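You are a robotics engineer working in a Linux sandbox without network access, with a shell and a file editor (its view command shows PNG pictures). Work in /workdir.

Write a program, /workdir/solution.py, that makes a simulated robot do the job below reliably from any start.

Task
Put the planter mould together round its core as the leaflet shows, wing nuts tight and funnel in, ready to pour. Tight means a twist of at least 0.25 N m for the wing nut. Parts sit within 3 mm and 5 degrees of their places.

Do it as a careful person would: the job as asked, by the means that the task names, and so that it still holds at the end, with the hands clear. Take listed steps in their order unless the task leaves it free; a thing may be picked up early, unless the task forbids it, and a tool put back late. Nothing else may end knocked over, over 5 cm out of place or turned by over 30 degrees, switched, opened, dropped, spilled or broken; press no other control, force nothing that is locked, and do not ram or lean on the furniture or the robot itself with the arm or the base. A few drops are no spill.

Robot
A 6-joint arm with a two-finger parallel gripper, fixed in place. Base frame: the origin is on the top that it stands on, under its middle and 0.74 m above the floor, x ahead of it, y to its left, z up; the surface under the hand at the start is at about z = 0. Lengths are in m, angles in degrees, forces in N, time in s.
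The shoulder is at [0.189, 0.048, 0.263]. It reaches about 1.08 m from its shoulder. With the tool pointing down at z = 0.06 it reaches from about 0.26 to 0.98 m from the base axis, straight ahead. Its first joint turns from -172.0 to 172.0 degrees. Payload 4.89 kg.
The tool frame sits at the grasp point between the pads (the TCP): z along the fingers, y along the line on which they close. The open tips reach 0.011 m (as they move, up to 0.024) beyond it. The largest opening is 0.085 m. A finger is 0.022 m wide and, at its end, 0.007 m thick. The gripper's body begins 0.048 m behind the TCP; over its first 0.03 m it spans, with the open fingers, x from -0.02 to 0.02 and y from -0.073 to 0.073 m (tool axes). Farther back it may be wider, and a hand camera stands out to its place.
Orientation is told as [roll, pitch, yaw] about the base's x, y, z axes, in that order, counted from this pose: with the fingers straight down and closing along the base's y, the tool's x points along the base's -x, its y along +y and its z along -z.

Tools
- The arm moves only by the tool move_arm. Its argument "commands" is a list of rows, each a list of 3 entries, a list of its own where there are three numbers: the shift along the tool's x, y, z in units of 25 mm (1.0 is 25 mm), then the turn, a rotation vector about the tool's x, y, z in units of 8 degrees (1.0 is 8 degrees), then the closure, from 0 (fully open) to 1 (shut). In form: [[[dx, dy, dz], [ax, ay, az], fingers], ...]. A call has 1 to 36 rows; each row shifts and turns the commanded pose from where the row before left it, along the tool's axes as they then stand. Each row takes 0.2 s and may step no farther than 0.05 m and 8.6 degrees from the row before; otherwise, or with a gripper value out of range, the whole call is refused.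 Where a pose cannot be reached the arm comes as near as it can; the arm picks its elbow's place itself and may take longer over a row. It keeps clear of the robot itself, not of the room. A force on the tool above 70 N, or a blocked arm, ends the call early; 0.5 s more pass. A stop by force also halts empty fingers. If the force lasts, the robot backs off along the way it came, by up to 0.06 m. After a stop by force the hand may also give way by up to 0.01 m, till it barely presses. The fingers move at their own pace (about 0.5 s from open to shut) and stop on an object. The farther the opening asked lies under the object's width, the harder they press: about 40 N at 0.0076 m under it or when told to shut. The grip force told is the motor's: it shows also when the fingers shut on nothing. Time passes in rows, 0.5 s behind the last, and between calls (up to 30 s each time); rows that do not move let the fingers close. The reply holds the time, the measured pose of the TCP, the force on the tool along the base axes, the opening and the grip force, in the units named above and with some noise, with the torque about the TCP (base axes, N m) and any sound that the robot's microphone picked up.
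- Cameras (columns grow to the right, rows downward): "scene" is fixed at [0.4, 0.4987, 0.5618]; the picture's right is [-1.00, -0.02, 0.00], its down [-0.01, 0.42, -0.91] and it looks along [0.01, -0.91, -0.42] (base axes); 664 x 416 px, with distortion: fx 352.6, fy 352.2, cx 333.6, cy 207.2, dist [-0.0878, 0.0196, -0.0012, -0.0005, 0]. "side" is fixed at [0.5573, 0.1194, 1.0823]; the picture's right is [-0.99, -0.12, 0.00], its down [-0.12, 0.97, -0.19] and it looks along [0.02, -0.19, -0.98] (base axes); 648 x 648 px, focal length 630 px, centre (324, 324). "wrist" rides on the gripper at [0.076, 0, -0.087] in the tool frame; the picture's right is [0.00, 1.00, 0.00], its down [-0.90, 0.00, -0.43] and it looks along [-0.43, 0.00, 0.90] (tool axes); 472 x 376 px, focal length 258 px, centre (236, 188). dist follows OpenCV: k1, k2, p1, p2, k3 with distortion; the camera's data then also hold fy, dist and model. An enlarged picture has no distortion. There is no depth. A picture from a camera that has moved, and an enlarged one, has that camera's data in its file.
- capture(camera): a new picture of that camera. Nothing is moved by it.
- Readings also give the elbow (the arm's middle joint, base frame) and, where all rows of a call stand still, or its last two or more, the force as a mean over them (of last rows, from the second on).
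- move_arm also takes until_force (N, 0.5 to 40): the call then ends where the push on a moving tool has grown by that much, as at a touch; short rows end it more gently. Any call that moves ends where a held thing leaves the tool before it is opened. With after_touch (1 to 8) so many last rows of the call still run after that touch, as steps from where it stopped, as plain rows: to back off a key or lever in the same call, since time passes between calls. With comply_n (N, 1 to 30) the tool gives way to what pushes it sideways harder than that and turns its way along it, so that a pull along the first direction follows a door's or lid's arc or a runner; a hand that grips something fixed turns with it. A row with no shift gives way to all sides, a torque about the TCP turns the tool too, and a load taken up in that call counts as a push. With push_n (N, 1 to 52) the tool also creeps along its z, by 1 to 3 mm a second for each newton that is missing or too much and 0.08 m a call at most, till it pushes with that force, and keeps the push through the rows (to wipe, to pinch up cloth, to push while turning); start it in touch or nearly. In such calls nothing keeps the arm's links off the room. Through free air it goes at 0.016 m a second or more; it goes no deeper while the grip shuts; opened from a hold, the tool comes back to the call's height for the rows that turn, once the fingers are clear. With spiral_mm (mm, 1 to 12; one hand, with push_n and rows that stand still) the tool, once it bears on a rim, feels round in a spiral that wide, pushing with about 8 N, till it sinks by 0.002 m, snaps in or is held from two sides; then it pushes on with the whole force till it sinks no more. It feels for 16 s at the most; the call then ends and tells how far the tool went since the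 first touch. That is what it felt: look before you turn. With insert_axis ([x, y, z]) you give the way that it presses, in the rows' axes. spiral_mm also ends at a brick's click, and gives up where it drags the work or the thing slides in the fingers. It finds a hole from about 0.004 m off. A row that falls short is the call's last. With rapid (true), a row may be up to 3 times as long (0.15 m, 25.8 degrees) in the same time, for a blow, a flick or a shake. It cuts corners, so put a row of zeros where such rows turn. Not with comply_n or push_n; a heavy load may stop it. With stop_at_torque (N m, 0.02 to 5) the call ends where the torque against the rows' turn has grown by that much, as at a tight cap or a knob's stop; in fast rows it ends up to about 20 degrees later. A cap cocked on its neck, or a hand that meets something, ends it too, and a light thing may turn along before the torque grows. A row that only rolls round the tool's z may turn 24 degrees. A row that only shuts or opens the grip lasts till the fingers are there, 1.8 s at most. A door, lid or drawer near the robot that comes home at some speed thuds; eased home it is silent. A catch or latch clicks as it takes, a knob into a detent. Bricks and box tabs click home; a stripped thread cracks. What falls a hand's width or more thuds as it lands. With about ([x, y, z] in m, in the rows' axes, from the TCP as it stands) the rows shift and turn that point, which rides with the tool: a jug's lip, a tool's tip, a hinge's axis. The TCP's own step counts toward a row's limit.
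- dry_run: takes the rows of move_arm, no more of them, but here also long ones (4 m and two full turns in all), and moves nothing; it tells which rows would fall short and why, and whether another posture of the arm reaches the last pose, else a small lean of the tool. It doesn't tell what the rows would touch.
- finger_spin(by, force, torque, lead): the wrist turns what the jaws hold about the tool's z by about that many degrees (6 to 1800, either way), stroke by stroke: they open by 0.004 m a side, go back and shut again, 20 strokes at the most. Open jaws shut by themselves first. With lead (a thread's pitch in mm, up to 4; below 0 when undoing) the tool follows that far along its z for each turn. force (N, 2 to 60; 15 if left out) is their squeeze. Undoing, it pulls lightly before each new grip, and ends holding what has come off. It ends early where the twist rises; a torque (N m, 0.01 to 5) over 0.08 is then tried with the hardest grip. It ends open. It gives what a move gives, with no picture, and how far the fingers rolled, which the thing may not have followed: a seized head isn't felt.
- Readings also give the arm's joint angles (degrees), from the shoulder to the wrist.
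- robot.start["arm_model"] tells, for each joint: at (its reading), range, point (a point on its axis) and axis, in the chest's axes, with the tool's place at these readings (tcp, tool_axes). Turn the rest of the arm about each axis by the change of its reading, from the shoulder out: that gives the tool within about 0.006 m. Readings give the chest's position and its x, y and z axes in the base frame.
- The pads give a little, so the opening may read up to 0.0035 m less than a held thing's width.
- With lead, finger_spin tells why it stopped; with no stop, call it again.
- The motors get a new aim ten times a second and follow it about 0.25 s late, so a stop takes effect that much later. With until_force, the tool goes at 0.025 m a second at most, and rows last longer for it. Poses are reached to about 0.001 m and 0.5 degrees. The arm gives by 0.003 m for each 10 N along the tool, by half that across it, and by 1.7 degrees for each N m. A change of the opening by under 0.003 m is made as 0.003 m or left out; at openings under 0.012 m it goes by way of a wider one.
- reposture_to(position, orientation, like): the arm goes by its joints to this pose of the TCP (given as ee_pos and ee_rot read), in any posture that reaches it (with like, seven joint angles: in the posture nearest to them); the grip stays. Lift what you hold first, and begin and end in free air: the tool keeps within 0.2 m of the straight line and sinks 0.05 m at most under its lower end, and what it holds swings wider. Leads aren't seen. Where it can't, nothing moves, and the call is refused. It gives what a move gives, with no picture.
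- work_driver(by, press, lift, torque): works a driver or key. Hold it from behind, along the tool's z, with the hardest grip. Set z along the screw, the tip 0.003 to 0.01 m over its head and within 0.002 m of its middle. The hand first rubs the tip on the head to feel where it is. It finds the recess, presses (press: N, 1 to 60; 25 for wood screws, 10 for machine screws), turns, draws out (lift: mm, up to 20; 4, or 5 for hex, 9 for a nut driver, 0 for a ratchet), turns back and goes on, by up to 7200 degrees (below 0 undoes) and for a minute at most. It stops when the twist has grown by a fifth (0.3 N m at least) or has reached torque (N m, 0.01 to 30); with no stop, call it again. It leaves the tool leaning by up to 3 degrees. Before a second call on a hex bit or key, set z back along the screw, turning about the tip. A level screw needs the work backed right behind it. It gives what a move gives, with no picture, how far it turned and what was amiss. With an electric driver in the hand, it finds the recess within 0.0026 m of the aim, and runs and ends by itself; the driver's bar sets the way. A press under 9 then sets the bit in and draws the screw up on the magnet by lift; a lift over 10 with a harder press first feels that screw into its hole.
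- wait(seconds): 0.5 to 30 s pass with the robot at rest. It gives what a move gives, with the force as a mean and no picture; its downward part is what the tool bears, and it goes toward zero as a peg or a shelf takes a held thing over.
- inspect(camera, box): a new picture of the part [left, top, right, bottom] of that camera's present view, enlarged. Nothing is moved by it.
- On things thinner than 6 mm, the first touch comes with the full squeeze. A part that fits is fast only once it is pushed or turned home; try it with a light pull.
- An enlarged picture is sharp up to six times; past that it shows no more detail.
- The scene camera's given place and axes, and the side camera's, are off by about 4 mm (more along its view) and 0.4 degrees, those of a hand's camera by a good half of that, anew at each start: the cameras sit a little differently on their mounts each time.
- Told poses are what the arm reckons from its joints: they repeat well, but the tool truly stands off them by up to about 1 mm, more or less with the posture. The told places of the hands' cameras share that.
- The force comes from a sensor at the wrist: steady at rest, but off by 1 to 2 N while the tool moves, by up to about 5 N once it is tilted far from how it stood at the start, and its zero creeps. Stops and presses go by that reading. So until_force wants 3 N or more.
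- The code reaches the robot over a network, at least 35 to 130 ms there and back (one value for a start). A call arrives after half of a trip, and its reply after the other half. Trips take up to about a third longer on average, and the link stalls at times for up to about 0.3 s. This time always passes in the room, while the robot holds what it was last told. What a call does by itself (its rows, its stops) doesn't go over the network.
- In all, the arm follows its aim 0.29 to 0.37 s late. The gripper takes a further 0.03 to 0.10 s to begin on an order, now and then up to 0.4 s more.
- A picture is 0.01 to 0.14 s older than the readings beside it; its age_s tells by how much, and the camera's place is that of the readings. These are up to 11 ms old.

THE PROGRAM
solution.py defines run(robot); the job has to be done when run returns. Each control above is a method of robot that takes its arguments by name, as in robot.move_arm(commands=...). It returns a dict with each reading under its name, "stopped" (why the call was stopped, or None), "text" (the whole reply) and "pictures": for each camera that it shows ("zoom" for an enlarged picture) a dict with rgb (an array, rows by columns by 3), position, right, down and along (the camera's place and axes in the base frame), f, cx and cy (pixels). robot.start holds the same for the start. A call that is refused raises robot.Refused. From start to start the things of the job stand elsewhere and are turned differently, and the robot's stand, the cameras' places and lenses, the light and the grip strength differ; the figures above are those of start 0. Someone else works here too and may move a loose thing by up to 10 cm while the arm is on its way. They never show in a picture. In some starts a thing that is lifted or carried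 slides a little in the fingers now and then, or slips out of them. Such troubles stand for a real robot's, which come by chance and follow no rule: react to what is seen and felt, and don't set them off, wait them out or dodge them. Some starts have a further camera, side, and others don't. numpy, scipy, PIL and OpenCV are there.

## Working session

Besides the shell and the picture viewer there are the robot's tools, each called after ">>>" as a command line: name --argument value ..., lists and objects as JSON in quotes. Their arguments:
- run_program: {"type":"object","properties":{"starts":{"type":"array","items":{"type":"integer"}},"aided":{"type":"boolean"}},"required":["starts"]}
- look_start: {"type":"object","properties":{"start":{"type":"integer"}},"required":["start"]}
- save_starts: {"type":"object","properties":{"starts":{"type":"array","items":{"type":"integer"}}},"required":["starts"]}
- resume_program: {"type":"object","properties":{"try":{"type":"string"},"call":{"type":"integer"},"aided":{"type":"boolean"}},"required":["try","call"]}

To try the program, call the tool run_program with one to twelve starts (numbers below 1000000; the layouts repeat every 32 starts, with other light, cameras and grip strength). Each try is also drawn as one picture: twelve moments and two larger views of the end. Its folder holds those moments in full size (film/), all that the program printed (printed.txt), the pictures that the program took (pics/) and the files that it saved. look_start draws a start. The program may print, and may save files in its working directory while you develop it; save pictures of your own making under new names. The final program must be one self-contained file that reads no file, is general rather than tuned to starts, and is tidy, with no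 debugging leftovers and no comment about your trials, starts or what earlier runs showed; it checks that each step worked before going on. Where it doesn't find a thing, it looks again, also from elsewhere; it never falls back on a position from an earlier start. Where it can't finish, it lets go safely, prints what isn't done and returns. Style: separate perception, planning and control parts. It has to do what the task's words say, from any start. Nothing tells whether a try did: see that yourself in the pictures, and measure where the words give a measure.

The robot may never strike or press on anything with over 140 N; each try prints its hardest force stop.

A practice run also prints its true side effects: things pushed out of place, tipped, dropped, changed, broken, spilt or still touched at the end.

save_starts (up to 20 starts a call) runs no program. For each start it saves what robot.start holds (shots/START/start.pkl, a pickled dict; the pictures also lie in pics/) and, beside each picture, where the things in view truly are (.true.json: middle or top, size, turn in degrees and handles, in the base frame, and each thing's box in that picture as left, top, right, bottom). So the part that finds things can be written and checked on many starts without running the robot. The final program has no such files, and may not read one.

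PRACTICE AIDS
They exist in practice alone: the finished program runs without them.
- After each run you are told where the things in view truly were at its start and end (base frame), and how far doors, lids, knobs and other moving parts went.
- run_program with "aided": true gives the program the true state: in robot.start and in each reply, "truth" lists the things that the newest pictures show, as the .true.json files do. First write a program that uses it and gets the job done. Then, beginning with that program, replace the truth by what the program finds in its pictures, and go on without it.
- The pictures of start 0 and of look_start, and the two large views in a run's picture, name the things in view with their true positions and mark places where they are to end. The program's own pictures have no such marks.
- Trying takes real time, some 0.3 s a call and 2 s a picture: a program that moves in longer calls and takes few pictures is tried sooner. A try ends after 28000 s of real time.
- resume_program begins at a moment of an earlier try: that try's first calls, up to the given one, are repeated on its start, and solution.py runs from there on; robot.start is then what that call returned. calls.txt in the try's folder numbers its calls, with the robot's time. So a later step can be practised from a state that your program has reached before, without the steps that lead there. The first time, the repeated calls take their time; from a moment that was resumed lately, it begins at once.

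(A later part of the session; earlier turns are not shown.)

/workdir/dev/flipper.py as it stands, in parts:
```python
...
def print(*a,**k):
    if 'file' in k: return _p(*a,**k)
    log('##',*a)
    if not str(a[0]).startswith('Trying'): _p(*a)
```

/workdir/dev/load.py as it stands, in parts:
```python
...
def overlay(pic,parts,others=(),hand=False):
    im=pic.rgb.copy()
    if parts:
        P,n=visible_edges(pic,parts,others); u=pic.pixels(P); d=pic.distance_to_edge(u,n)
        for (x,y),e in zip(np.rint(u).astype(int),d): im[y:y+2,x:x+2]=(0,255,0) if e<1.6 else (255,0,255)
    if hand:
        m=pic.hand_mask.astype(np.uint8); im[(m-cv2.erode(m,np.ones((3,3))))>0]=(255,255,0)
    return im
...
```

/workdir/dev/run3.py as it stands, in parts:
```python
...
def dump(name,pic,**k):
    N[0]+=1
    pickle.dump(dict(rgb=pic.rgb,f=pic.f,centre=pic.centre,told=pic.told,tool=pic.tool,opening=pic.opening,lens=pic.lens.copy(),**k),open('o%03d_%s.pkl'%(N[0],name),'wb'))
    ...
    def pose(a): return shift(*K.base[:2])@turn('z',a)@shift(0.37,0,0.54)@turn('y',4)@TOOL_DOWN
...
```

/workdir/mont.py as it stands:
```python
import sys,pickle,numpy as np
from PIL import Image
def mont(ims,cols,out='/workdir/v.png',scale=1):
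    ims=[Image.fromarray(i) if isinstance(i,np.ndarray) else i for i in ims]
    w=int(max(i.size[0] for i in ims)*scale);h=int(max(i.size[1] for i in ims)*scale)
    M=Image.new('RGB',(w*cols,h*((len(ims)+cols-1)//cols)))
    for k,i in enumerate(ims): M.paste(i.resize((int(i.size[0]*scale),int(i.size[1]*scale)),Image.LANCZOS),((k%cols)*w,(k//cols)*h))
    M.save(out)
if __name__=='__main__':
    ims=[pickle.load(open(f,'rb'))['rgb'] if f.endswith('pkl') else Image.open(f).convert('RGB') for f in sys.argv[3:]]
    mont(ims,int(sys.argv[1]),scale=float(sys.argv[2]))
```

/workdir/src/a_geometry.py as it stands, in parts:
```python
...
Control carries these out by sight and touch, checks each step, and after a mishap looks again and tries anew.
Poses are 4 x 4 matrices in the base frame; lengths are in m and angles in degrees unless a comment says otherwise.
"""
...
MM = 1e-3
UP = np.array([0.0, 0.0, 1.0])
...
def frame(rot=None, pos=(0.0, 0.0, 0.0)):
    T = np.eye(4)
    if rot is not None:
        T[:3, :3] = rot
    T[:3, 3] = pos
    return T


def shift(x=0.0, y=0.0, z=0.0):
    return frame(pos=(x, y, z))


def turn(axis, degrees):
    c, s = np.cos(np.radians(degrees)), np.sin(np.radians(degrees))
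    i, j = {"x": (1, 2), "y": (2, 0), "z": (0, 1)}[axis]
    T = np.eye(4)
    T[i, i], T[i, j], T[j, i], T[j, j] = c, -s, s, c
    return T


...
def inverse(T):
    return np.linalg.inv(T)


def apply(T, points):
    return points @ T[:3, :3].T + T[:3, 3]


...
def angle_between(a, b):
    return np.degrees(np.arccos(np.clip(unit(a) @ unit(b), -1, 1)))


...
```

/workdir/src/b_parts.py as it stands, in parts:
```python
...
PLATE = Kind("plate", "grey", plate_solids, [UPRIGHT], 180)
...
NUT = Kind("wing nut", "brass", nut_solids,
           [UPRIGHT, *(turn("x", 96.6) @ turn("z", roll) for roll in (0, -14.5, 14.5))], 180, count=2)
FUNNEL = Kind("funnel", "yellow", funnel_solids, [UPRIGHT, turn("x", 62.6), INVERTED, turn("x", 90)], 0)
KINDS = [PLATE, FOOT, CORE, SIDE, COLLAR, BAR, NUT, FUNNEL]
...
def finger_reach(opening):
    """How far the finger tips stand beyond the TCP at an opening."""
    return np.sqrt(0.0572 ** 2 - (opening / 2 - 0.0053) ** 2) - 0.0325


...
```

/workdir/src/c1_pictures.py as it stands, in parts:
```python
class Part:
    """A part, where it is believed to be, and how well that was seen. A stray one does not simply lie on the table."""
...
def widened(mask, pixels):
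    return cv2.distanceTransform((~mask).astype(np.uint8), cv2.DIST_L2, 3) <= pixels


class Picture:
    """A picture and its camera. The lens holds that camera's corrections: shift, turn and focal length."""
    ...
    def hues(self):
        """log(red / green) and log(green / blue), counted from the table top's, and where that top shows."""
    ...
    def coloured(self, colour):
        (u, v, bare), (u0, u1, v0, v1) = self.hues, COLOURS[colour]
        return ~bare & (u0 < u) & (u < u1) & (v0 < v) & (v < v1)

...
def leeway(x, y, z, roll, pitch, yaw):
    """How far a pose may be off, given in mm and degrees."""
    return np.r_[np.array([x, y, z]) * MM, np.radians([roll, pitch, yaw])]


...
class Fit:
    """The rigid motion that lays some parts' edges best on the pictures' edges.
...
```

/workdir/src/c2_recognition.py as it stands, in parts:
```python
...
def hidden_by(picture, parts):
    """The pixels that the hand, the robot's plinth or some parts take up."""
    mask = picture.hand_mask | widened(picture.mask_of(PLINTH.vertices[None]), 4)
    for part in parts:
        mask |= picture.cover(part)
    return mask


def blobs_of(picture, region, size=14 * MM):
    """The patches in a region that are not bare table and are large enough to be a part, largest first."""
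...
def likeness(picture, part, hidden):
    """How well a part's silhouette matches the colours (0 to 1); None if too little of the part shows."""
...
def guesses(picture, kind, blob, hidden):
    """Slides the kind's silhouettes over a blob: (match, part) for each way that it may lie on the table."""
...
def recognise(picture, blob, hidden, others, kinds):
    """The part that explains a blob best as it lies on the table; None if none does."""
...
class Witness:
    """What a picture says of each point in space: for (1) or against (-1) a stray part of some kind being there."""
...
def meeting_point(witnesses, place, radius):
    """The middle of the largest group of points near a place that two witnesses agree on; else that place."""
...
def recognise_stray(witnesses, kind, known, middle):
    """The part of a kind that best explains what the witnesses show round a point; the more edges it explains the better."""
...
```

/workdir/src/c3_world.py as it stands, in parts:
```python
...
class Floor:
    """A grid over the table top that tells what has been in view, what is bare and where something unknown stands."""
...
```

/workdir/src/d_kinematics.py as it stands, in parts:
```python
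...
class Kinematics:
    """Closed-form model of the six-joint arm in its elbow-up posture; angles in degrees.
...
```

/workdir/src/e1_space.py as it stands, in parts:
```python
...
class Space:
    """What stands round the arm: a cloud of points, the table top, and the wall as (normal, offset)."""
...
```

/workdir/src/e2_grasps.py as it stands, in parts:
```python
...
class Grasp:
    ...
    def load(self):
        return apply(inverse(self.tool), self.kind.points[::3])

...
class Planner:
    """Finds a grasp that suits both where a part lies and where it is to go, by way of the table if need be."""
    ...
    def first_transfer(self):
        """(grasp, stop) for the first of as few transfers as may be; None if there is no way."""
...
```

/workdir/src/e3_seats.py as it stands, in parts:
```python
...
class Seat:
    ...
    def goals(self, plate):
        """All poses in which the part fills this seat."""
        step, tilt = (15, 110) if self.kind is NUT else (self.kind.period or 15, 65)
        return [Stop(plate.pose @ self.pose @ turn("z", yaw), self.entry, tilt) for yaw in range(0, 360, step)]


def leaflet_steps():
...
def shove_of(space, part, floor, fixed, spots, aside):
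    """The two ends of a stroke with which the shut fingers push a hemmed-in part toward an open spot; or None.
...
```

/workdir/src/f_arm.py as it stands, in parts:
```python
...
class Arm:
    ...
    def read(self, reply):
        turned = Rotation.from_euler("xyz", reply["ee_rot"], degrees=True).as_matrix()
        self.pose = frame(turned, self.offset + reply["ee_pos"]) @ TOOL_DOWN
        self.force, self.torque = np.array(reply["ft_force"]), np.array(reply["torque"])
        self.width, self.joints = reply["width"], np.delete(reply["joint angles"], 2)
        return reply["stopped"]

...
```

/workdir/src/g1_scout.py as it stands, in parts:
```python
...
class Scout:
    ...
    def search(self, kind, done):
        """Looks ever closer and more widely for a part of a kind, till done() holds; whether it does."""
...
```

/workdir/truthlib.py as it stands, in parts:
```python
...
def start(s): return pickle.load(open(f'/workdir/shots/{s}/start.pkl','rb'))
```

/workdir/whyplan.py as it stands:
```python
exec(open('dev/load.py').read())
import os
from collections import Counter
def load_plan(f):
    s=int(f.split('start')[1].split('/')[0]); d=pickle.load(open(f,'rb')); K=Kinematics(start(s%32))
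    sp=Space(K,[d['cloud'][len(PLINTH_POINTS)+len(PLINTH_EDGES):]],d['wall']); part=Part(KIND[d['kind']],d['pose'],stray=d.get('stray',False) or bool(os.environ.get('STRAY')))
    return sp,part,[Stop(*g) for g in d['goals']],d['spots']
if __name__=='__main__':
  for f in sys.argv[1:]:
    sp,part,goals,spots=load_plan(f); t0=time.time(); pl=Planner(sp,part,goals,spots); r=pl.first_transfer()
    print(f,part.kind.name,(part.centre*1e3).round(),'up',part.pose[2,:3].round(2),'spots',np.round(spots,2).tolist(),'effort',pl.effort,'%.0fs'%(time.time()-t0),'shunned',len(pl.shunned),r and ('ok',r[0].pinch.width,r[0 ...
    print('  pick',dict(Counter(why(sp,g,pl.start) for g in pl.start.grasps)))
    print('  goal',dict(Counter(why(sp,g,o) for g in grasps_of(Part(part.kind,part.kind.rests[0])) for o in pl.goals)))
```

View /workdir/v1.png

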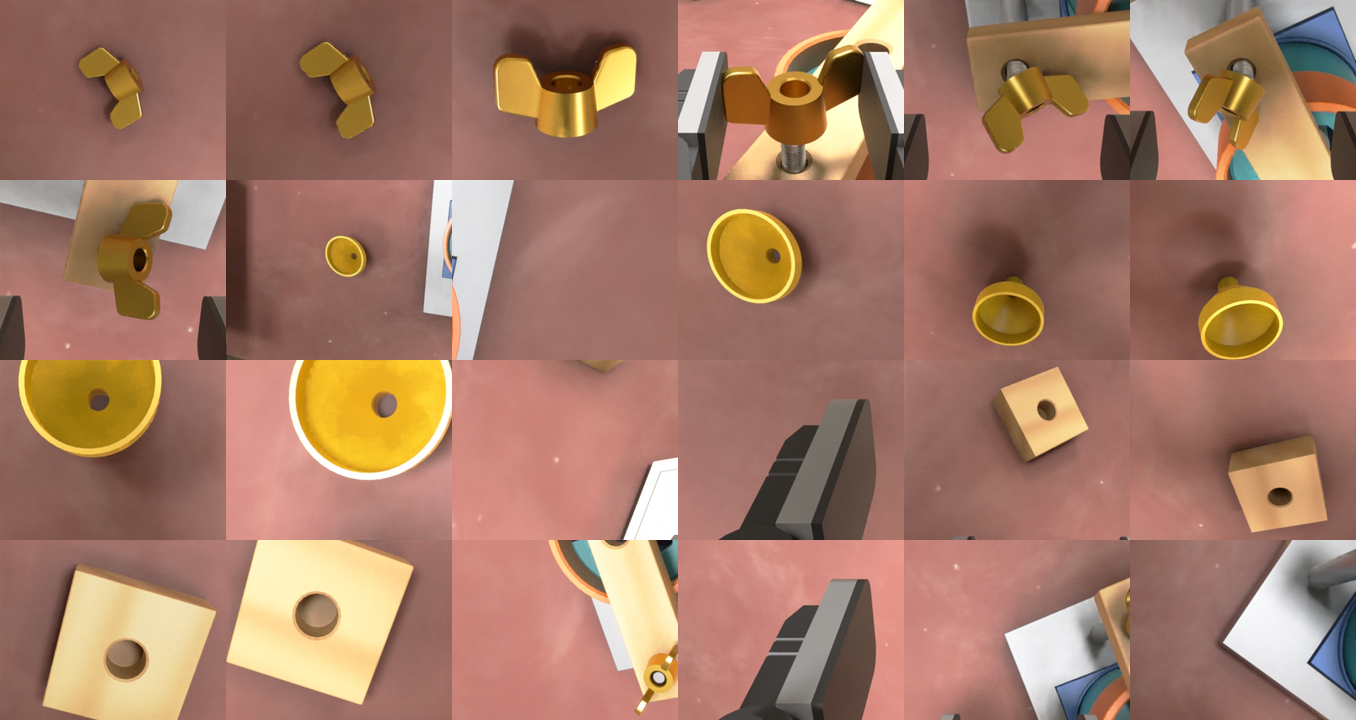

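View /workdir/v2.png

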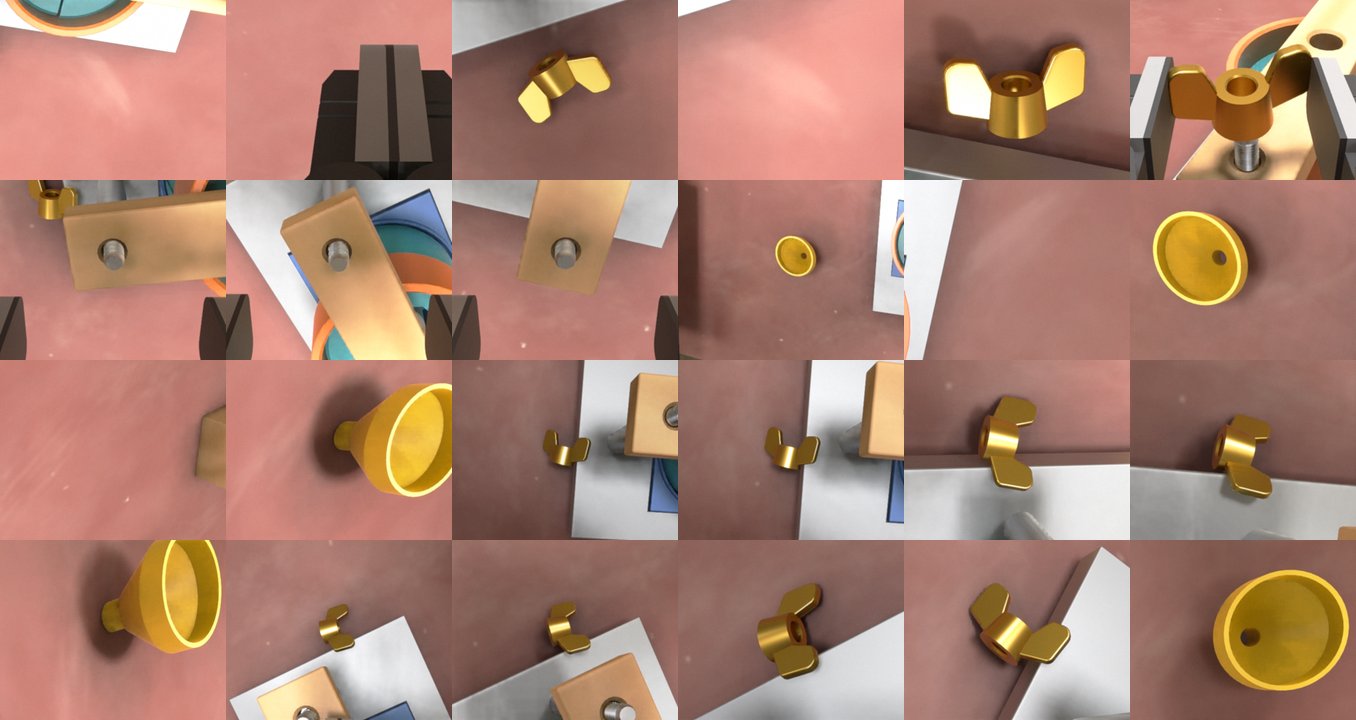

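```bash
cd /workdir && cat t_nutpick.py | head -40; P=runs/035_start1118/pics; python3 mont.py 3 1 $P/522_zoom.png $P/533_zoom.png $P/365_zoom.png $P/717_zoom.png $P/729_zoom.png $P/354_zoom.png
```

```text
import sys; R=sys.argv[1:]; sys.argv=sys.argv[:1]
exec(open('dev/load.py').read())
import re
rows=[]
for r in R:
  for f in sorted(glob.glob('runs/%s_*/log.txt'%r)):
    L=open(f).read().split('\n')
    for i,l in enumerate(L):
        if 'pick wing' in l and 'FAIL' not in l:
            o=re.search(r'o\d\d\d',l)[0]; d=pickle.load(open(f.replace('log.txt',o+'_pick.pkl'),'rb')); P=d['parts'][0][1]; T=d['tool']
            if abs(P[2,2])>0.7: continue
            out='';w='';zs=[]
            for m in L[i+1:i+30]:
                if ' mv ' in m and not out:
                    ww=float(re.search(r' w([\d.]+)',m)[1]); z=float(re.search(r'z([\d.]+)',m)[1])
                    if "force': 4" in m: zs=[z]
                    elif zs and ww>50 and not w: zs.append(z)
                    elif zs and ww<50 and not w: w=ww
                if '##' in m: out=m.split('again:')[-1][:34]; break
                if 'lowered' in m or 'ADVANCE' in m: out='ok'; break
            rows.append((abs(np.degrees(np.arcsin(P[2,0]))),f[5:-8],angle_between(T[:3,2],-UP),angle_between(-T[:3,2],P[:3,2]),zs and zs[-1]-zs[0],w,out))
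for r in sorted(rows): print('roll %.0f %s tilt %.0f slant %.0f up %.1f w %s %s'%(r[0],r[1],r[2],r[3],r[4] or 0,r[5],r[6]))
```

View /workdir/v.png

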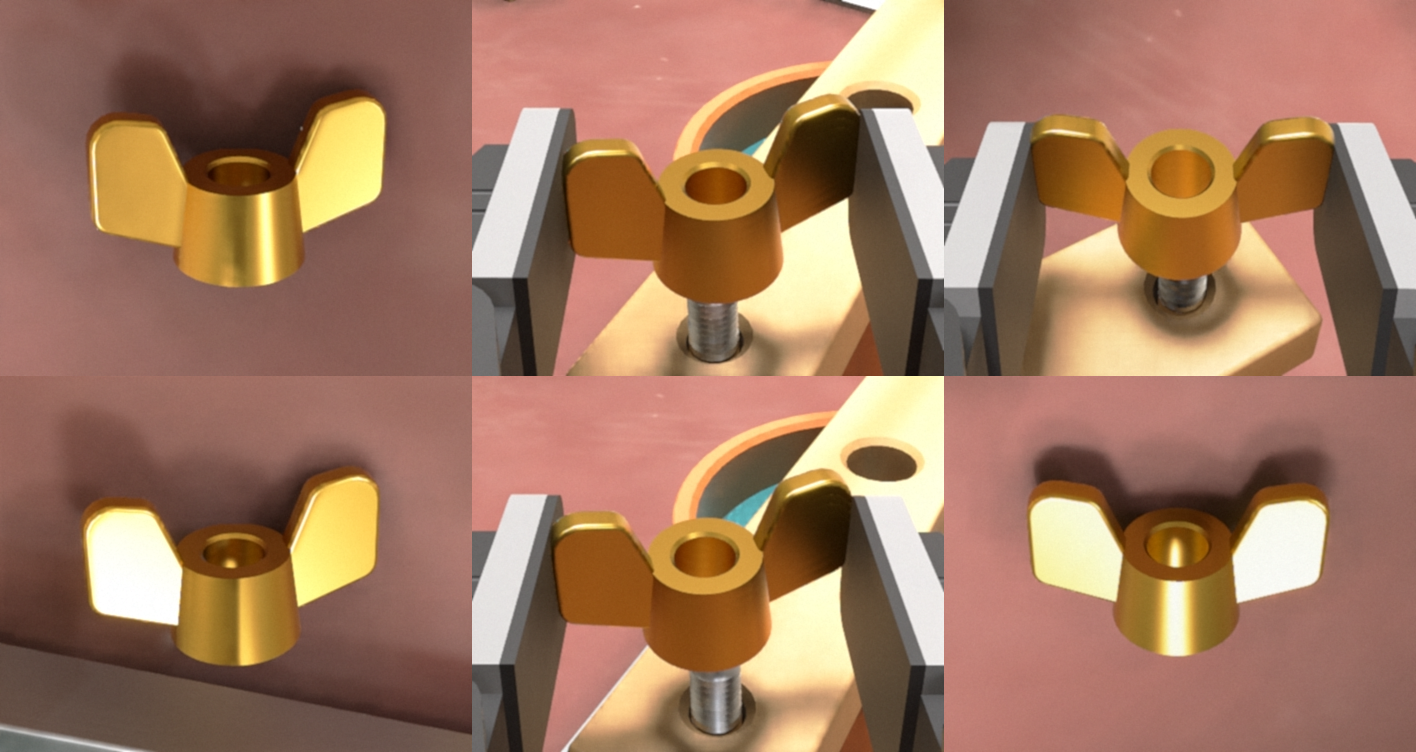

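```bash
cd /workdir && cat > t_nutstat.py <<'E'
import sys; R=sys.argv[1:]; sys.argv=sys.argv[:1]
exec(open('dev/load.py').read())
import re
rows=[]
for r in R:
  for f in sorted(glob.glob('runs/%s_*/log.txt'%r)):
    L=open(f).read().split('\n')
    for i,l in enumerate(L):
        if 'pick wing' in l and 'FAIL' not in l:
            o=re.search(r'o\d\d\d',l)[0]; d=pickle.load(open(f.replace('log.txt',o+'_pick.pkl'),'rb')); P=d['parts'][0][1]; T=d['tool']
            if abs(P[2,2])>0.7: continue
            out='';w='';held='';low=''
            for m in L[i+1:i+60]:
                if ' mv ' in m and not held:
                    ww=float(re.search(r' w([\d.]+)',m)[1])
                    if ww<50: w=ww
                if 'held wing' in m and not held:
                    o2=re.search(r'o\d\d\d',m)[0]; e=pickle.load(open(f.replace('log.txt',o2+'_held.pkl'),'rb')); H=inverse(e['tool'])@e['parts'][0][1]
                    tips=apply(H,np.array([[21,0,9],[21,0,19.6],[-21,0,9],[-21,0,19.6]])*MM)
                    depth=np.minimum(finger_reach(e['opening'])-tips[:,2],0.011-abs(tips[:,0]))*1e3
                    held='spin %2.0f depth %s'%(90-angle_between(H[:3,1],np.array([0,1.,0])),depth.round(1))
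                if 'lowered' in m: low+=' low%.1f'%float(m.split('[')[1].split()[2])
                if '##' in m: out=m.split('again:')[-1][:40]; break
                if '  nut o' in m: out='ok'; break
                if 'ADVANCE' in m and not low: out='staged'; break
            if 'otherwise' in out: continue
            rows.append((abs(np.degrees(np.arcsin(P[2,0]))),f[5:8]+'_'+f[14:-8],angle_between(T[:3,2],-UP),angle_between(-T[:3,2],P[:3,2]),w,held,low,out))
import collections
print('level:',collections.Counter(r[-1] for r in rows if r[0]<7))
print('rolled:',collections.Counter(r[-1] for r in rows if r[0]>=7))
for r in sorted(rows,key=lambda r:r[2]):
    if r[0]>=7 or r[-1]!='ok': print('roll %2.0f %s tilt %2.0f slant %3.0f w %s %s %s %s'%r)
E
python3 t_nutstat.py 026 028 033 034
```

```text
level: Counter({'ok': 57, 'staged': 2, ' stopped on the way: stopped in row 5: t': 1, ' no free way.': 1, ' stopped on the way: stopped in row 6: t': 1, ' stopped on the way: stopped in row 7: t': 1, ' stopped on the way: stopped in row 12: ': 1})
rolled: Counter({'ok': 18, ' the wing nut slipped out of the fingers': 15, ' the fingers did not close on the wing n': 7, ' stopped on the way: stopped in row 1: t': 2, ' the hand met something on its way to th': 2, ' no free way.': 1, ' stopped on the way: stopped in row 23: ': 1, ' stopped on the way: stopped in row 19: ': 1, ' stopped on the way: stopped in row 6: t': 1})
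roll 15 034_1102 tilt  0 slant  97 w     the hand met something on its way to th
roll 15 034_1107 tilt  0 slant  97 w 41.5 spin 14 depth [5.9 5.6 1.5 0.2]  low2.5 ok
roll 15 026_1028 tilt  2 slant  99 w 41.8 spin 15 depth [ 0.5 -1.1  6.2  5.3]  low2.4 ok
roll 16 034_1102 tilt  2 slant  99 w     the hand met something on its way to th
roll 16 034_1104 tilt  2 slant  98 w 43.2 spin 13 depth [ 0.7 10.4  0.5 -1.1]  low1.5 ok
roll  8 026_1029 tilt  4 slant 100 w 42.0    no free way.
roll 15 026_1043 tilt  4 slant 101 w 41.7 spin 15 depth [6.4 5.1 2.  0.1]  low1.6 ok
roll 17 026_1055 tilt  4 slant  93 w 42.0 spin 16 depth [ 8.2  3.2  0.1 -0.1]  low1.4 ok
roll  0 034_1100 tilt  6 slant  91 w 0.0    stopped on the way: stopped in row 12: 
roll 16 026_1053 tilt  6 slant  91 w 36.0    the fingers did not close on the wing n
roll 15 034_1109 tilt  8 slant  89 w 41.5 spin 14 depth [6.6 4.8 0.2 0.4]  low1.8 ok
roll 16 033_1098 tilt  8 slant  90 w 35.0    the fingers did not close on the wing n
roll 15 033_1096 tilt  8 slant  89 w 42.4 spin 16 depth [-2.1 -1.6  8.7 -1.7]   the wing nut slipped out of the fingers
roll 15 026_1028 tilt  8 slant  89 w 34.9    the fingers did not close on the wing n
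roll 15 033_1092 tilt  8 slant  89 w 36.5    the fingers did not close on the wing n
roll  0 033_1098 tilt 10 slant  87 w 0.0    stopped on the way: stopped in row 7: t
roll 15 026_1026 tilt 10 slant  87 w 28.0    the fingers did not close on the wing n
roll 15 034_1106 tilt 10 slant  87 w 40.8 spin 19 depth [ 6.7  4.8 -1.6  0. ]   the wing nut slipped out of the fingers
roll 15 028_1086 tilt 10 slant  87 w 41.1 spin 16 depth [ 8.9  2.6 -0.2  0.8]  low-0.3 ok
roll 16 034_1102 tilt 10 slant  87 w 42.0 spin 15 depth [ 7.6  3.8 -0.7  0.5]  low1.7 ok
roll 16 033_1090 tilt 10 slant  87 w 34.7    the fingers did not close on the wing n
roll 16 033_1089 tilt 10 slant  87 w 41.1 spin -17 depth [-0.8  0.2  8.6  2.9]   the wing nut slipped out of the fingers
roll 15 026_1031 tilt 12 slant  85 w 41.5 spin -17 depth [0.9 1.2 8.  3.4]   the wing nut slipped out of the fingers
roll 15 026_1055 tilt 12 slant  84 w 0.0    stopped on the way: stopped in row 23: 
roll 15 028_1057 tilt 12 slant  85 w 41.6 spin 16 depth [ 7.7  3.7 -0.9  0.3]  low0.0 ok
roll 15 034_1101 tilt 12 slant  86 w 42.2 spin -14 depth [-1.   0.4  7.1  4.4]  low0.2 ok
roll 15 028_1058 tilt 12 slant  85 w 42.2 spin -15 depth [-0.3  0.7  8.4  3. ]   the wing nut slipped out of the fingers
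roll 15 028_1061 tilt 16 slant  81 w 41.6 spin -14 depth [-1.7  0.   8.1  3.3]  low1.2 ok
roll 15 026_1029 tilt 18 slant  80 w 28.1    the fingers did not close on the wing n
roll 15 026_1054 tilt 18 slant  79 w 41.6 spin 15 depth [ 8.5  2.  -1.8 -0.9]   the wing nut slipped out of the fingers
roll 16 028_1078 tilt 18 slant  79 w 41.6 spin 16 depth [-2.1 -1.1  9.1  2.1]  low1.6 ok
roll  1 026_1050 tilt 18 slant 114 w 42.0 spin  2 depth [ 0.1  1.4 -0.7  0.4]  staged
roll 15 028_1060 tilt 20 slant  77 w 41.5 spin 15 depth [ 8.   3.4 -2.1  0.2]  low0.4 ok
roll  0 028_1082 tilt 20 slant 117 w 42.0 spin -2 depth [0.5 1.2 0.9 2.8]  staged
roll 15 028_1082 tilt 22 slant  75 w 41.7 spin -14 depth [-1.3 -1.4  8.4  2.5]   the wing nut slipped out of the fingers
roll 14 026_1031 tilt 22 slant  75 w 0.0    stopped on the way: stopped in row 1: t
roll 14 033_1095 tilt 22 slant  75 w 41.3 spin 16 depth [ 8.   3.9 -0.9 -0.2]   the wing nut slipped out of the fingers
roll 15 026_1050 tilt 22 slant  75 w 41.6 spin -15 depth [-1.9 -1.9  8.6  1.9]   the wing nut slipped out of the fingers
roll  0 033_1090 tilt 22 slant  75 w 0.0    stopped on the way: stopped in row 6: t
roll 15 033_1090 tilt 24 slant  73 w 41.6 spin -15 depth [-2.4 -1.7  7.6  2.2]  low1.5 ok
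roll 16 028_1063 tilt 24 slant  72 w 41.6 spin -17 depth [ 7.8  4.1 -3.  -1.4]   the wing nut slipped out of the fingers
roll 15 028_1085 tilt 24 slant  73 w 41.6 spin 16 depth [-2.4 -1.   8.   3.9]  low1.8 ok
roll 17 026_1053 tilt 24 slant  72 w 41.6 spin -15 depth [ 8.2  3.5 -1.7 -0.6]   the wing nut slipped out of the fingers
roll  0 033_1088 tilt 24 slant  72 w 42.0    no free way.
roll 15 028_1063 tilt 26 slant  71 w 41.6    the wing nut slipped out of the fingers
roll 14 026_1026 tilt 28 slant  68 w 0.0    stopped on the way: stopped in row 1: t
roll 14 034_1104 tilt 28 slant  69 w 0.0    stopped on the way: stopped in row 6: t
roll 14 033_1092 tilt 28 slant  69 w 41.6 spin 14 depth [ 7.2  2.8 -2.3 -1.7]  low0.6 ok
roll 16 033_1098 tilt 30 slant  66 w 41.4 spin -17 depth [ 6.6  2.5 -4.  -3.5]   the wing nut slipped out of the fingers
roll 16 026_1029 tilt 30 slant  65 w 41.5 spin -17 depth [ 6.9  5.3 -3.5 -0.9]   the wing nut slipped out of the fingers
roll 18 033_1088 tilt 30 slant  66 w 41.5 spin 18 depth [-3.5 -2.4  7.7  4.1]   the wing nut slipped out of the fingers
roll 15 033_1090 tilt 30 slant  67 w 41.6 spin -15 depth [-2.7 -2.   7.2  2.5]  low1.7 ok
roll  1 026_1031 tilt 30 slant  66 w 0.0    stopped on the way: stopped in row 5: t
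roll 14 034_1102 tilt 32 slant  65 w 0.0    stopped on the way: stopped in row 19: 
roll 14 028_1058 tilt 44 slant  53 w 41.5 spin 14 depth [ 4.6  5.5 -2.6 -1.7]  low1.7 ok
```

```bash
cd /workdir && for d in 033_start1096 034_start1106 033_start1089 033_start1095 033_start1098 033_start1088 028_start1058 028_start1082; do echo $d; grep -B4 "wing nut slipped out" runs/$d/log.txt | grep -v '^--' | cut -c15-175 | head -5; done; echo; echo LEVEL; grep -h -A8 "held wing" runs/034_start110[0358]/log.txt | grep -E "until_force|lowered|  nut o" | cut -c15-150
```

```text
033_start1096
7    mv 1  z152.6 off [ 0.4  0.7 -0.4 -0.  -0.3 -0.4] F [-1.1 -1.4 -2.6] Tz -0.34 w42.4 q6 -169 
7    mv 1  z152.7 off [ 0.5  1.2  0.1 -0.4 -0.2 -0.3] F [-0.5 -1.3 -2.2] Tz -0.26 w42.4 q6 -168 
7    mv 1  z151.4 off [ 0.4  0.6 -0.7 -0.3 -0.3 -0.2] F [-0.3 -0.9 -2.6] Tz -0.23 w42.4 q6 -169 
7    mv 8 {'until_force': 8} z138.5 off [-0.9 -0.9  0.1 -0.2 -0.7  0.1] F [-9.4 -2.7 -5.3] Tz -0.12 w18.0 q6 -169 STOP stopped in row 8: the held thing left the 
7 ## Trying again: the wing nut slipped out of the fingers.
034_start1106
6   fit o110 locate_mould plat 0.76/0.75  [ 0.4 -0.   0.   0.   0.   0.2]
6    mv 1  z155.1 off [ 0.7  0.4  0.2  0.1  0.3 -0. ] F [ 5.   1.6 -3.9] Tz 0.52 w40.8 q6 4 
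6    mv 1  z155.8 off [ 0.6  0.4  0.3  0.2 -0.1 -0.2] F [ 4.9  1.4 -4.1] Tz 0.49 w40.8 q6 3 
6    mv 8 {'until_force': 8} z140.5 off [-0.1  0.3  0.1 -0.2 -0.2 -0.2] F [ 4.4  0.6 -2.4] Tz 0.21 w18.4 q6 3 STOP stopped in row 8: the held thing left the tool
6 ## Trying again: the wing nut slipped out of the fingers.
033_start1089
5    mv 1  z153.3 off [ 0.4 -0.4 -0.5 -0.  -0.1 -0.1] F [-2.9 -1.8  2.6] Tz -0.50 w41.1 q6 0 
5    mv 1  z153.2 off [-0.1 -0.6 -0.  -0.2  0.  -0.3] F [-3.  -2.1  2.9] Tz -0.54 w41.1 q6 1 
5    mv 1  z152.1 off [-0.5 -0.5 -0.7 -0.1 -0.2 -0.1] F [-2.8 -1.7  2.7] Tz -0.50 w41.1 q6 0 
5    mv 8 {'until_force': 8} z140.6 off [-1.6 -1.6  0.1 -0.   0.2 -0.1] F [-7.2 -4.6  1.4] Tz -0.44 w17.7 q6 1 STOP stopped in row 8: the force on the tool chang
5 ## Trying again: the wing nut slipped out of the fingers.
033_start1095
2    mv 1  z156.7 off [ 0.7 -0.8 -0.9 -0.3  0.   0.1] F [-0.5 -0.2 -1.7] Tz -0.06 w41.3 q6 -10 
2    mv 1  z155.5 off [ 0.5 -1.  -1.3  0.  -0.   0.1] F [-0.2  0.  -1.3] Tz -0.01 w41.3 q6 -10 
2    mv 1  z155.3 off [ 0.2 -1.1 -1.9 -0.2  0.4  0.2] F [-0.7 -0.2 -1.1] Tz -0.09 w41.3 q6 -10 
2    mv 8 {'until_force': 8} z143.2 off [0. 0. 0. 0. 0. 0.] F [-3.8 -5.6  0.2] Tz -0.59 w20.8 q6 -10 STOP stopped in row 8: the held thing left the tool; the com
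2 ## Trying again: the wing nut slipped out of the fingers.
033_start1098
6   fit o107 held wing 0.82/0.79  [ 0.6  0.6 -0.1 -0.8  0.4  0.9]
6   fit o108 locate_mould plat 0.80/0.80  [ 0.5 -0.6  0.1  0.   0.  -0.1]
6    mv 1  z156.9 off [-0.1 -0.1 -1.   0.2 -0.2 -0.2] F [ 0.2  0.4 -2.1] Tz -0.09 w41.4 q6 -167 
6    mv 8 {'until_force': 8} z144.3 off [-0.  -0.5  0.1  0.2 -0.2 -0.4] F [-0.4  0.7 -0.6] Tz -0.14 w16.7 q6 -166 STOP stopped in row 8: the held thing left the 
6 ## Trying again: the wing nut slipped out of the fingers.
033_start1088
9   fit o106 locate_mould plat 0.85/0.87  [-1.6  0.8 -0.7  0.   0.   0.3]
9    mv 1  z157.6 off [ 0.8  0.7  0.6 -0.1 -0.2  0.1] F [ 3.1 -0.6 -2.4] Tz 0.04 w41.5 q6 -32 
9    mv 1  z157.3 off [ 1.2  0.5  0.8 -0.2  0.1  0. ] F [ 2.8 -0.7 -2.5] Tz 0.07 w41.5 q6 -32 
9    mv 8 {'until_force': 8} z144.4 off [ 0.2  1.3  0.1  0.4 -0.4  0.2] F [-0.5  1.9 -0.3] Tz 0.08 w16.3 q6 -32 STOP stopped in row 8: the held thing left the to
9 ## Trying again: the wing nut slipped out of the fingers.
028_start1058
5    mv 1  z152.7 off [ 0.3  0.4 -0.3  0.1 -0.1  0.1] F [-4.3  0.3 -2.8] Tz -0.30 w42.2 q6 2 
5    mv 1  z153.4 off [-0.   0.7  0.2  0.  -0.2  0.1] F [-4.1  0.2 -2.5] Tz -0.27 w42.2 q6 2 
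5    mv 1  z152.9 off [ 0.4  0.4  0.1  0.  -0.2  0.1] F [-4.6  0.4 -2.8] Tz -0.34 w42.2 q6 2 
5    mv 8 {'until_force': 8} z139.8 off [ 0.1  0.8 -0.1  0.2 -0.4  0.2] F [-5.   5.5 -5.8] Tz -0.07 w18.0 q6 2 STOP stopped in row 8: the held thing left the too
5 ## Trying again: the wing nut slipped out of the fingers.
028_start1082
2   fit o124 held wing 0.75/0.75  [ 0.6 -0.6  0.2  0.1 -0.3 -0. ]
2   fit o125 locate_mould plat 0.80/0.82  [ 0.2 -0.  -0.4  0.   0.  -0.2]
2    mv 1  z155.1 off [ 0.1  0.   0.4  0.1 -0.2  0.2] F [-0.2  0.5  0.7] Tz 0.00 w41.7 q6 -9 
2    mv 8 {'until_force': 8} z142.4 off [-0.3  0.3 -0.  -0.3  0.3 -0.1] F [0.2 0.2 1.7] Tz 0.02 w17.7 q6 -8 STOP stopped in row 8: the held thing left the tool; 
2 ## Trying again: the wing nut slipped out of the fingers.

LEVEL
8    mv 8 {'until_force': 8} z142.9 off [ 1.3  0.1 -0.1  0.1 -0.2 -0.1] F [1.7 2.6 3.1] Tz -0.13 w42.0 q6 -3 STOP stopped in row 8: the 
8   lowered 8 [ 0.5  0.2  1.5 -0.  -0.2  0. ]
9    mv 9 {'until_force': 8} z156.8 off [-0.2  0.7  0.   0.1  0.   0.1] F [-0.2  1.  -2.3] Tz 0.03 w42.0 q6 34 STOP stopped in row 9: th
9   lowered 8 [ 0.1  0.3 -0.1 -0.   0.2  0.2]
2    mv 8 {'until_force': 8} z142.8 off [ 0.3 -0.7  0.1 -0.1 -0.1 -0.1] F [-4.7  1.4  0.2] Tz -0.57 w42.1 q6 -1 STOP stopped in row 8: t
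2   lowered 8 [ 0.1 -0.3  1.   0.1  0.1 -0.2]
8    mv 8 {'until_force': 8} z144.1 off [ 0.5 -0.2 -0.2  0.3  0.2 -0.2] F [-4.   0.  -3.4] Tz -0.48 w42.1 q6 49 STOP stopped in row 8: t
8   lowered 8 [ 0.8 -0.1  0.5  0.2  0.  -0.1]
3    mv 8 {'until_force': 8} z143.3 off [-0.7  1.1 -0.2  0.3  0.1  0.4] F [ 2.4 -1.9  1.2] Tz 0.32 w42.1 q6 10 STOP stopped in row 7: th
3   lowered 8 [-0.2  0.6  4.7  0.2 -0.2  0.3]
4    mv 8 {'until_force': 8} z141.0 off [ 1.5 -0.1 -0.1 -0.6  0.  -0.2] F [ 3.4 -1.2  0.1] Tz 0.28 w42.1 q6 10 STOP stopped in row 8: th
4   lowered 8 [ 0.9  0.3  2.5 -0.2  0.  -0.1]
4    mv 8 {'until_force': 8} z141.3 off [ 1.2 -0.3 -0.1 -0.4  0.2 -0.1] F [ 2.1 -1.2 -2.8] Tz 0.40 w42.1 q6 18 STOP stopped in row 8: th
4   lowered 8 [ 0.6  0.1  1.7 -0.2  0.2  0. ]
9    mv 8 {'until_force': 8} z143.9 off [ 0.1 -0.1  0.2 -0.   0.2 -0.1] F [-2.9  1.8  0.6] Tz 0.62 w43.2 q6 -162 STOP stopped in row 7: 
9   lowered 8 [-0.4 -0.   2.1  0.2 -0.  -0.2]
4    mv 8 {'until_force': 8} z140.5 off [-0.1  1.   0.1 -0.2  0.4  0. ] F [ 0.6 -4.6 -1.4] Tz 0.64 w42.0 q6 13 STOP stopped in row 8: th
4   lowered 8 [-0.4  0.9  1.  -0.1  0.3  0. ]
9    mv 8 {'until_force': 8} z141.7 off [-0.8  1.4 -0.1  0.3 -0.  -0. ] F [ 1.9 -0.9  0.5] Tz 0.09 w42.0 q6 5 STOP stopped in row 8: the
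9   lowered 8 [-0.9  0.7  0.8  0.1 -0.1 -0.2]
```

```bash
cd /workdir && P=runs/035_start1118/pics; python3 mont.py 6 0.45 $P/834_wrist.png $P/835_zoom.png $P/836_zoom.png $P/937_wrist.png $P/938_zoom.png $P/939_zoom.png $P/941_wrist.png $P/942_zoom.png $P/943_zoom.png $(for n in 945 948 951 953 956 959 961 963 965; do ls $P/${n}_zoom.png; done); cat t_shove.py; cat dev/dropper.py | head -50
```

```text
import sys; F=sys.argv[1:]; sys.argv=sys.argv[:1]
exec(open('whyplan.py').read().split("if __name__")[0])
KIND['leaflet']=LEAFLET
for f in F:
    sp,part,goals,spots=load_plan(f); part.stray=True
    n=int(f[-7:-4]); d=pickle.load(open([g for g in sorted(glob.glob(f[:-11]+'o*.pkl')) if int(g.split('/')[-1][1:4])<=n and ('wide' in g)][-1],'rb'))
    fixed=[Part(KIND[k],p).points for k,p in d['parts'] if k in('plate','leaflet')]
    fl=Floor(); fl.outline=np.array([[-1,-1],[1,-1],[1,1],[-1,1]],float)
    t0=time.time(); pl=Planner(sp,part,goals,spots); r=pl.first_transfer(); t1=time.time()
    ST=[shove_of(sp,part,fl,fixed,spots,a*part.kind.radius) for a in (0,.45)] if r is None else []
    print(f[5:],part.kind.name[:4],(part.centre*1e3).round(),'plan',r and (r[0].pinch.width,r[1].grasps is None),'%.0fs'%(t1-t0),'shove',[st and (((st[1]-st[0])[:2,3]*1e3).round(),'tilt %.0f'%angle_between(st[0][:3,2],-UP)) for st in ST],'%.0fs'%(time.time()-t1),flush=True)
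import os,re
_n=int((re.findall(r'start(\d+)',os.getcwd()) or [0])[-1]); RNG=np.random.default_rng()
ORDER=[FOOT,CORE,SIDE,COLLAR,BAR,NUT,FUNNEL]
FOCUS=RNG.choice([1,2,2,2,2,3,3,4,5,6]); DROPS={}
log('focus',ORDER[FOCUS].name,os.getcwd())
_insert=Hand.insert
def truth_of(arm,kind):
    t=arm.robot.capture(camera='wrist').get('truth') or []
    return [x for x in t if x['name'].endswith(kind.name)]
def insert(s,seat,place):
    k=ORDER.index(seat.kind); n=DROPS.get(seat.kind,0)
    if n>=(2 if k==FOCUS else 1) or RNG.random()>(0.9 if k==FOCUS else 0.4 if k else 0.15): return _insert(s,seat,place)
    DROPS[seat.kind]=n+1
    high=max(s.OVER_STUDS-place[2,3],seat.entry+0.008); mode=RNG.choice(['way','high','low'])
    goal=s.world.plate.pose@place; back=unit((s.arm.pose[:3,3]-goal[:3,3])*(1,1,0))
    s._carry(shift(*(back*RNG.uniform(0.01,0.08)*(mode=='way')+RNG.normal(0,0.001,3)+UP*(seat.entry+0.008 if mode=='low' else high)))@goal)
    s.arm.grip(s.grasp.pinch.opening); s.arm.go(shift(z=0.05)@s.arm.aim); s.arm.grip(0)
    L=inverse(s.world.plate.pose)
    log('DROPPED',seat.kind.name,mode,[(tuple(int(v) for v in (np.array(t['centre'])*1e3).round()),t.get('tilt')) for t in truth_of(s.arm,seat.kind)],'plate',(s.world.plate.centre*1e3).round())
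    if RECORD:
        aim=s.arm.aim; used=[]; names=[]; s.arm.opening=FULL_OPENING
        for _ in range(3):
            if s.scout.go_to_see(s.world.plate.pose[:3,3]+0.05*UP,0.3,used=used):
                pic=s.eyes.close(apply(s.world.plate.pose,box_corners(np.array([[-.14,-.11,0]]),np.array([[.14,.11,.1]]))[0]),0); used.append(pic.eye)
                T=truth_of(s.arm,seat.kind)
                names.append(snap('drop',pic,[],s.world.things(),dict(kind=seat.kind.name,truth=T,goal=goal,seated=len(s.world.seated),wall=s.world.wall,clutter=s.world.floor.clutter())))
        L=inverse(s.world.plate.pose)
        log('RECORD',seat.kind.name,mode,names,[(tuple(int(v) for v in (apply(L,np.array(t['centre']))*1e3).round()),t.get('tilt')) for t in T])
        s.scout.travel(aim,FULL_OPENING); s.arm.grip(0)
    raise Mishap(f"the {seat.kind.name} slipped out of the fingers")
RECORD=False
Hand.insert=insert
_p=_print
def print(*a,**k):
    if 'file' in k: return _p(*a,**k)
    log('##',*a)
    if not str(a[0]).startswith('Trying'): _p(*a)
```

View /workdir/v.png

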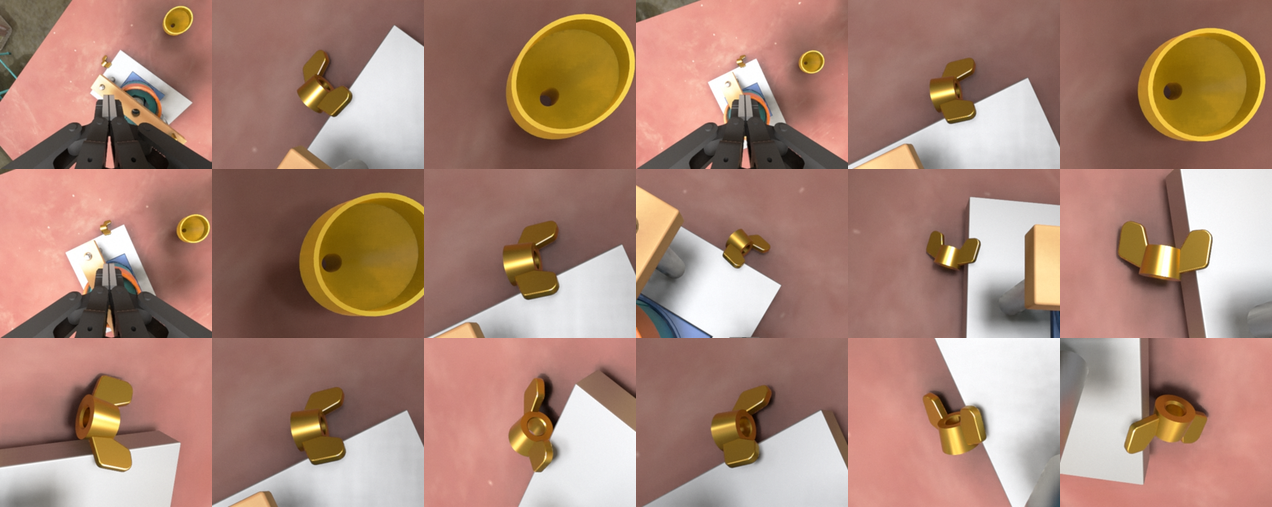

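```bash
cd /workdir && cat > t_1118.py <<'E'
exec(open('dev/load.py').read())
import json
from PIL import Image
D='runs/035_start1118/pics/'
MOUNT=frame(np.array([[0,1,0],[-0.9026,0,-0.4305],[-0.4305,0,0.9026]]).T,(0.0759,0,-0.0865))
def pic(n,lens=np.zeros(7),opening=0.0):
    f=glob.glob(D+'%03d_*.png'%n)[0]; d=json.load(open(f[:-3]+'json')); d['rgb']=np.array(Image.open(f).convert('RGB'))
    d.setdefault('f',258.); d.setdefault('cx',236); d.setdefault('cy',188)
    return Picture(d,lens,MOUNT,opening)
if __name__=='__main__':
  for n in (552,554,751,836,939,942):
    p=pic(n); hidden=hidden_by(p,[])
    blob=max(blobs_of(p,p.coloured('yellow')|p.coloured('brass')),key=np.sum); blob=widened(blob,10)&~p.bare
    g=sorted(((round(m,2),q.kind.name) for k in KINDS[1:] for m,q in guesses(p,k,blob,hidden)),reverse=True)[:3]
    r=recognise(p,blob,hidden,[],KINDS[1:])
    print(n,g,r and (r.kind.name,round(r.grade,2),(r.centre*1e3).round(),likeness(p,r,hidden)),'yellow %.2f'%p.coloured('yellow')[blob].mean(),np.percentile(p.hues[0][blob],[10,50,90]),np.percentile(p.hues[1][blob],[10,50,90]))
E
python3 t_1118.py; cat runs/035_start1118/pics/937_wrist.json
```

```text
552 [(0.97, 'funnel'), (0.88, 'funnel'), (0.87, 'funnel')] ('funnel', np.float64(0.94), array([ 106., -361.,   24.]), np.float32(0.9742204)) yellow 0.86 [-0.21 -0.06 -0.03] [0.34 1.24 1.53]
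554 [(0.97, 'funnel'), (0.87, 'funnel'), (0.87, 'funnel')] ('funnel', np.float64(0.95), array([ 106., -362.,   25.]), np.float32(0.9784267)) yellow 0.91 [-0.23 -0.03  0.  ] [0.5  1.28 1.61]
751 [(0.98, 'funnel'), (0.87, 'funnel'), (0.87, 'funnel')] ('funnel', np.float64(0.95), array([ 107., -362.,   25.]), np.float32(0.9775858)) yellow 0.90 [-0.26 -0.03  0.  ] [0.5  1.27 1.61]
836 [(0.97, 'funnel'), (0.85, 'funnel'), (0.84, 'funnel')] ('funnel', np.float64(0.93), array([ 105., -356.,   25.]), np.float32(0.9657212)) yellow 0.94 [-0.14 -0.08 -0.03] [0.79 1.34 1.85]
939 [(0.97, 'funnel'), (0.83, 'funnel'), (0.83, 'funnel')] ('funnel', np.float64(0.94), array([ 104., -356.,   26.]), np.float32(0.96390843)) yellow 0.94 [-0.14 -0.08 -0.03] [0.84 1.3  1.85]
942 [(0.98, 'funnel'), (0.89, 'funnel'), (0.88, 'funnel')] ('funnel', np.float64(0.94), array([ 103., -356.,   26.]), np.float32(0.9760181)) yellow 0.95 [-0.14 -0.09 -0.04] [0.77 1.22 1.86]
{"position": [0.0912, -0.4977, 0.3395], "right": [0.2557, 0.9626, -0.0898], "down": [0.9636, -0.2463, 0.1038], "along": [0.0778, -0.1131, -0.9905], "f": 257.8, "cx": 236.0, "cy": 188.0, "age_s": 0.026}
```

```bash
cd /workdir && cat > t_1118b.py <<'E'
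__name__='x'; exec(open('t_1118.py').read())
plate=Part(PLATE,shift(0.182,-0.536)@turn('z',11))
seats=leaflet_steps()
def mould(): return [plate]+[Part(s.kind,plate.pose@s.pose) for s in seats[:8]]+[Part(NUT,plate.pose@seats[9].pose@shift(z=-0.0072))]
lens=np.zeros(7)
pics=[pic(n,lens) for n in (937,941,834,948,951,953,956)]
f=Fit(mould()[:9],pics,leeway(2,2,1,0,0,1),lens_spread=np.r_[leeway(2.5,2.5,3,.3,.3,.3),.003]); print(f.score,f.lens_change*1e3); lens+=f.lens_change; plate.pose=f.poses[0]
W=[Witness(p,NUT,mould()) for p in pics[3:]]
place=meeting_point(W,np.array([0.057,-0.522,0.014]),NUT.radius)
nut=recognise_stray(W,NUT,mould(),place); print(nut.grade,nut.centre*1e3,(inverse(plate.pose)@nut.pose).round(3))
pickle.dump((plate.pose,nut.pose),open('P.pkl','wb'))
mont([overlay(p,[nut],mould()) for p in pics[3:]],4,scale=.7)
E
python3 t_1118b.py; cat > t_1118c.py <<'E'
exec(open('dev/load.py').read())
P,N=pickle.load(open('P.pkl','rb')); plate=Part(PLATE,P); nut=Part(NUT,N,stray=True); seats=leaflet_steps()
mould=[plate]+[Part(s.kind,plate.pose@s.pose) for s in seats[:8]]+[Part(NUT,plate.pose@seats[9].pose@shift(z=-0.0072))]
funnel=Part(FUNNEL,shift(.106,-.36))
k=Kinematics(pickle.load(open('shots/0/start.pkl','rb')))
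sp=Space(k,[p.points for p in mould+[funnel]],(np.array([1.,0,0]),0.66))
spots=[np.array([.2,-.75]),np.array([.35,-.3])]
fl=Floor(); fl.outline=np.array([[-.03,-1],[.66,-1],[.66,0],[-.03,0]],float)
if __name__=='__main__':
  pl=Planner(sp,nut,seats[8].goals(plate),spots); print(len(pl.start.grasps),pl.first_transfer(),pl.effort)
  for a in (0,.45,-.45):
    st=shove_of(sp,nut,fl,[p.points for p in mould],spots,a*NUT.radius); print(a,st and (((st[1]-st[0])[:2,3]*1e3).round(),angle_between(st[0][:3,2],-UP)))
E
python3 t_1118c.py
```

```text
0.7341313021400072 [-2.3  -0.25  1.36 -3.54 -2.22  4.28  1.88]
0.7069219440353461 [  54.31 -521.51   13.63] [[-0.74 -0.63  0.25 -0.12]
 [ 0.31  0.01  0.95  0.03]
 [-0.6   0.78  0.19  0.01]
 [ 0.    0.    0.    1.  ]]
384 None 0
0 None
0.45 (array([ 0., 19.]), np.float64(34.999999999999986))
-0.45 None
```

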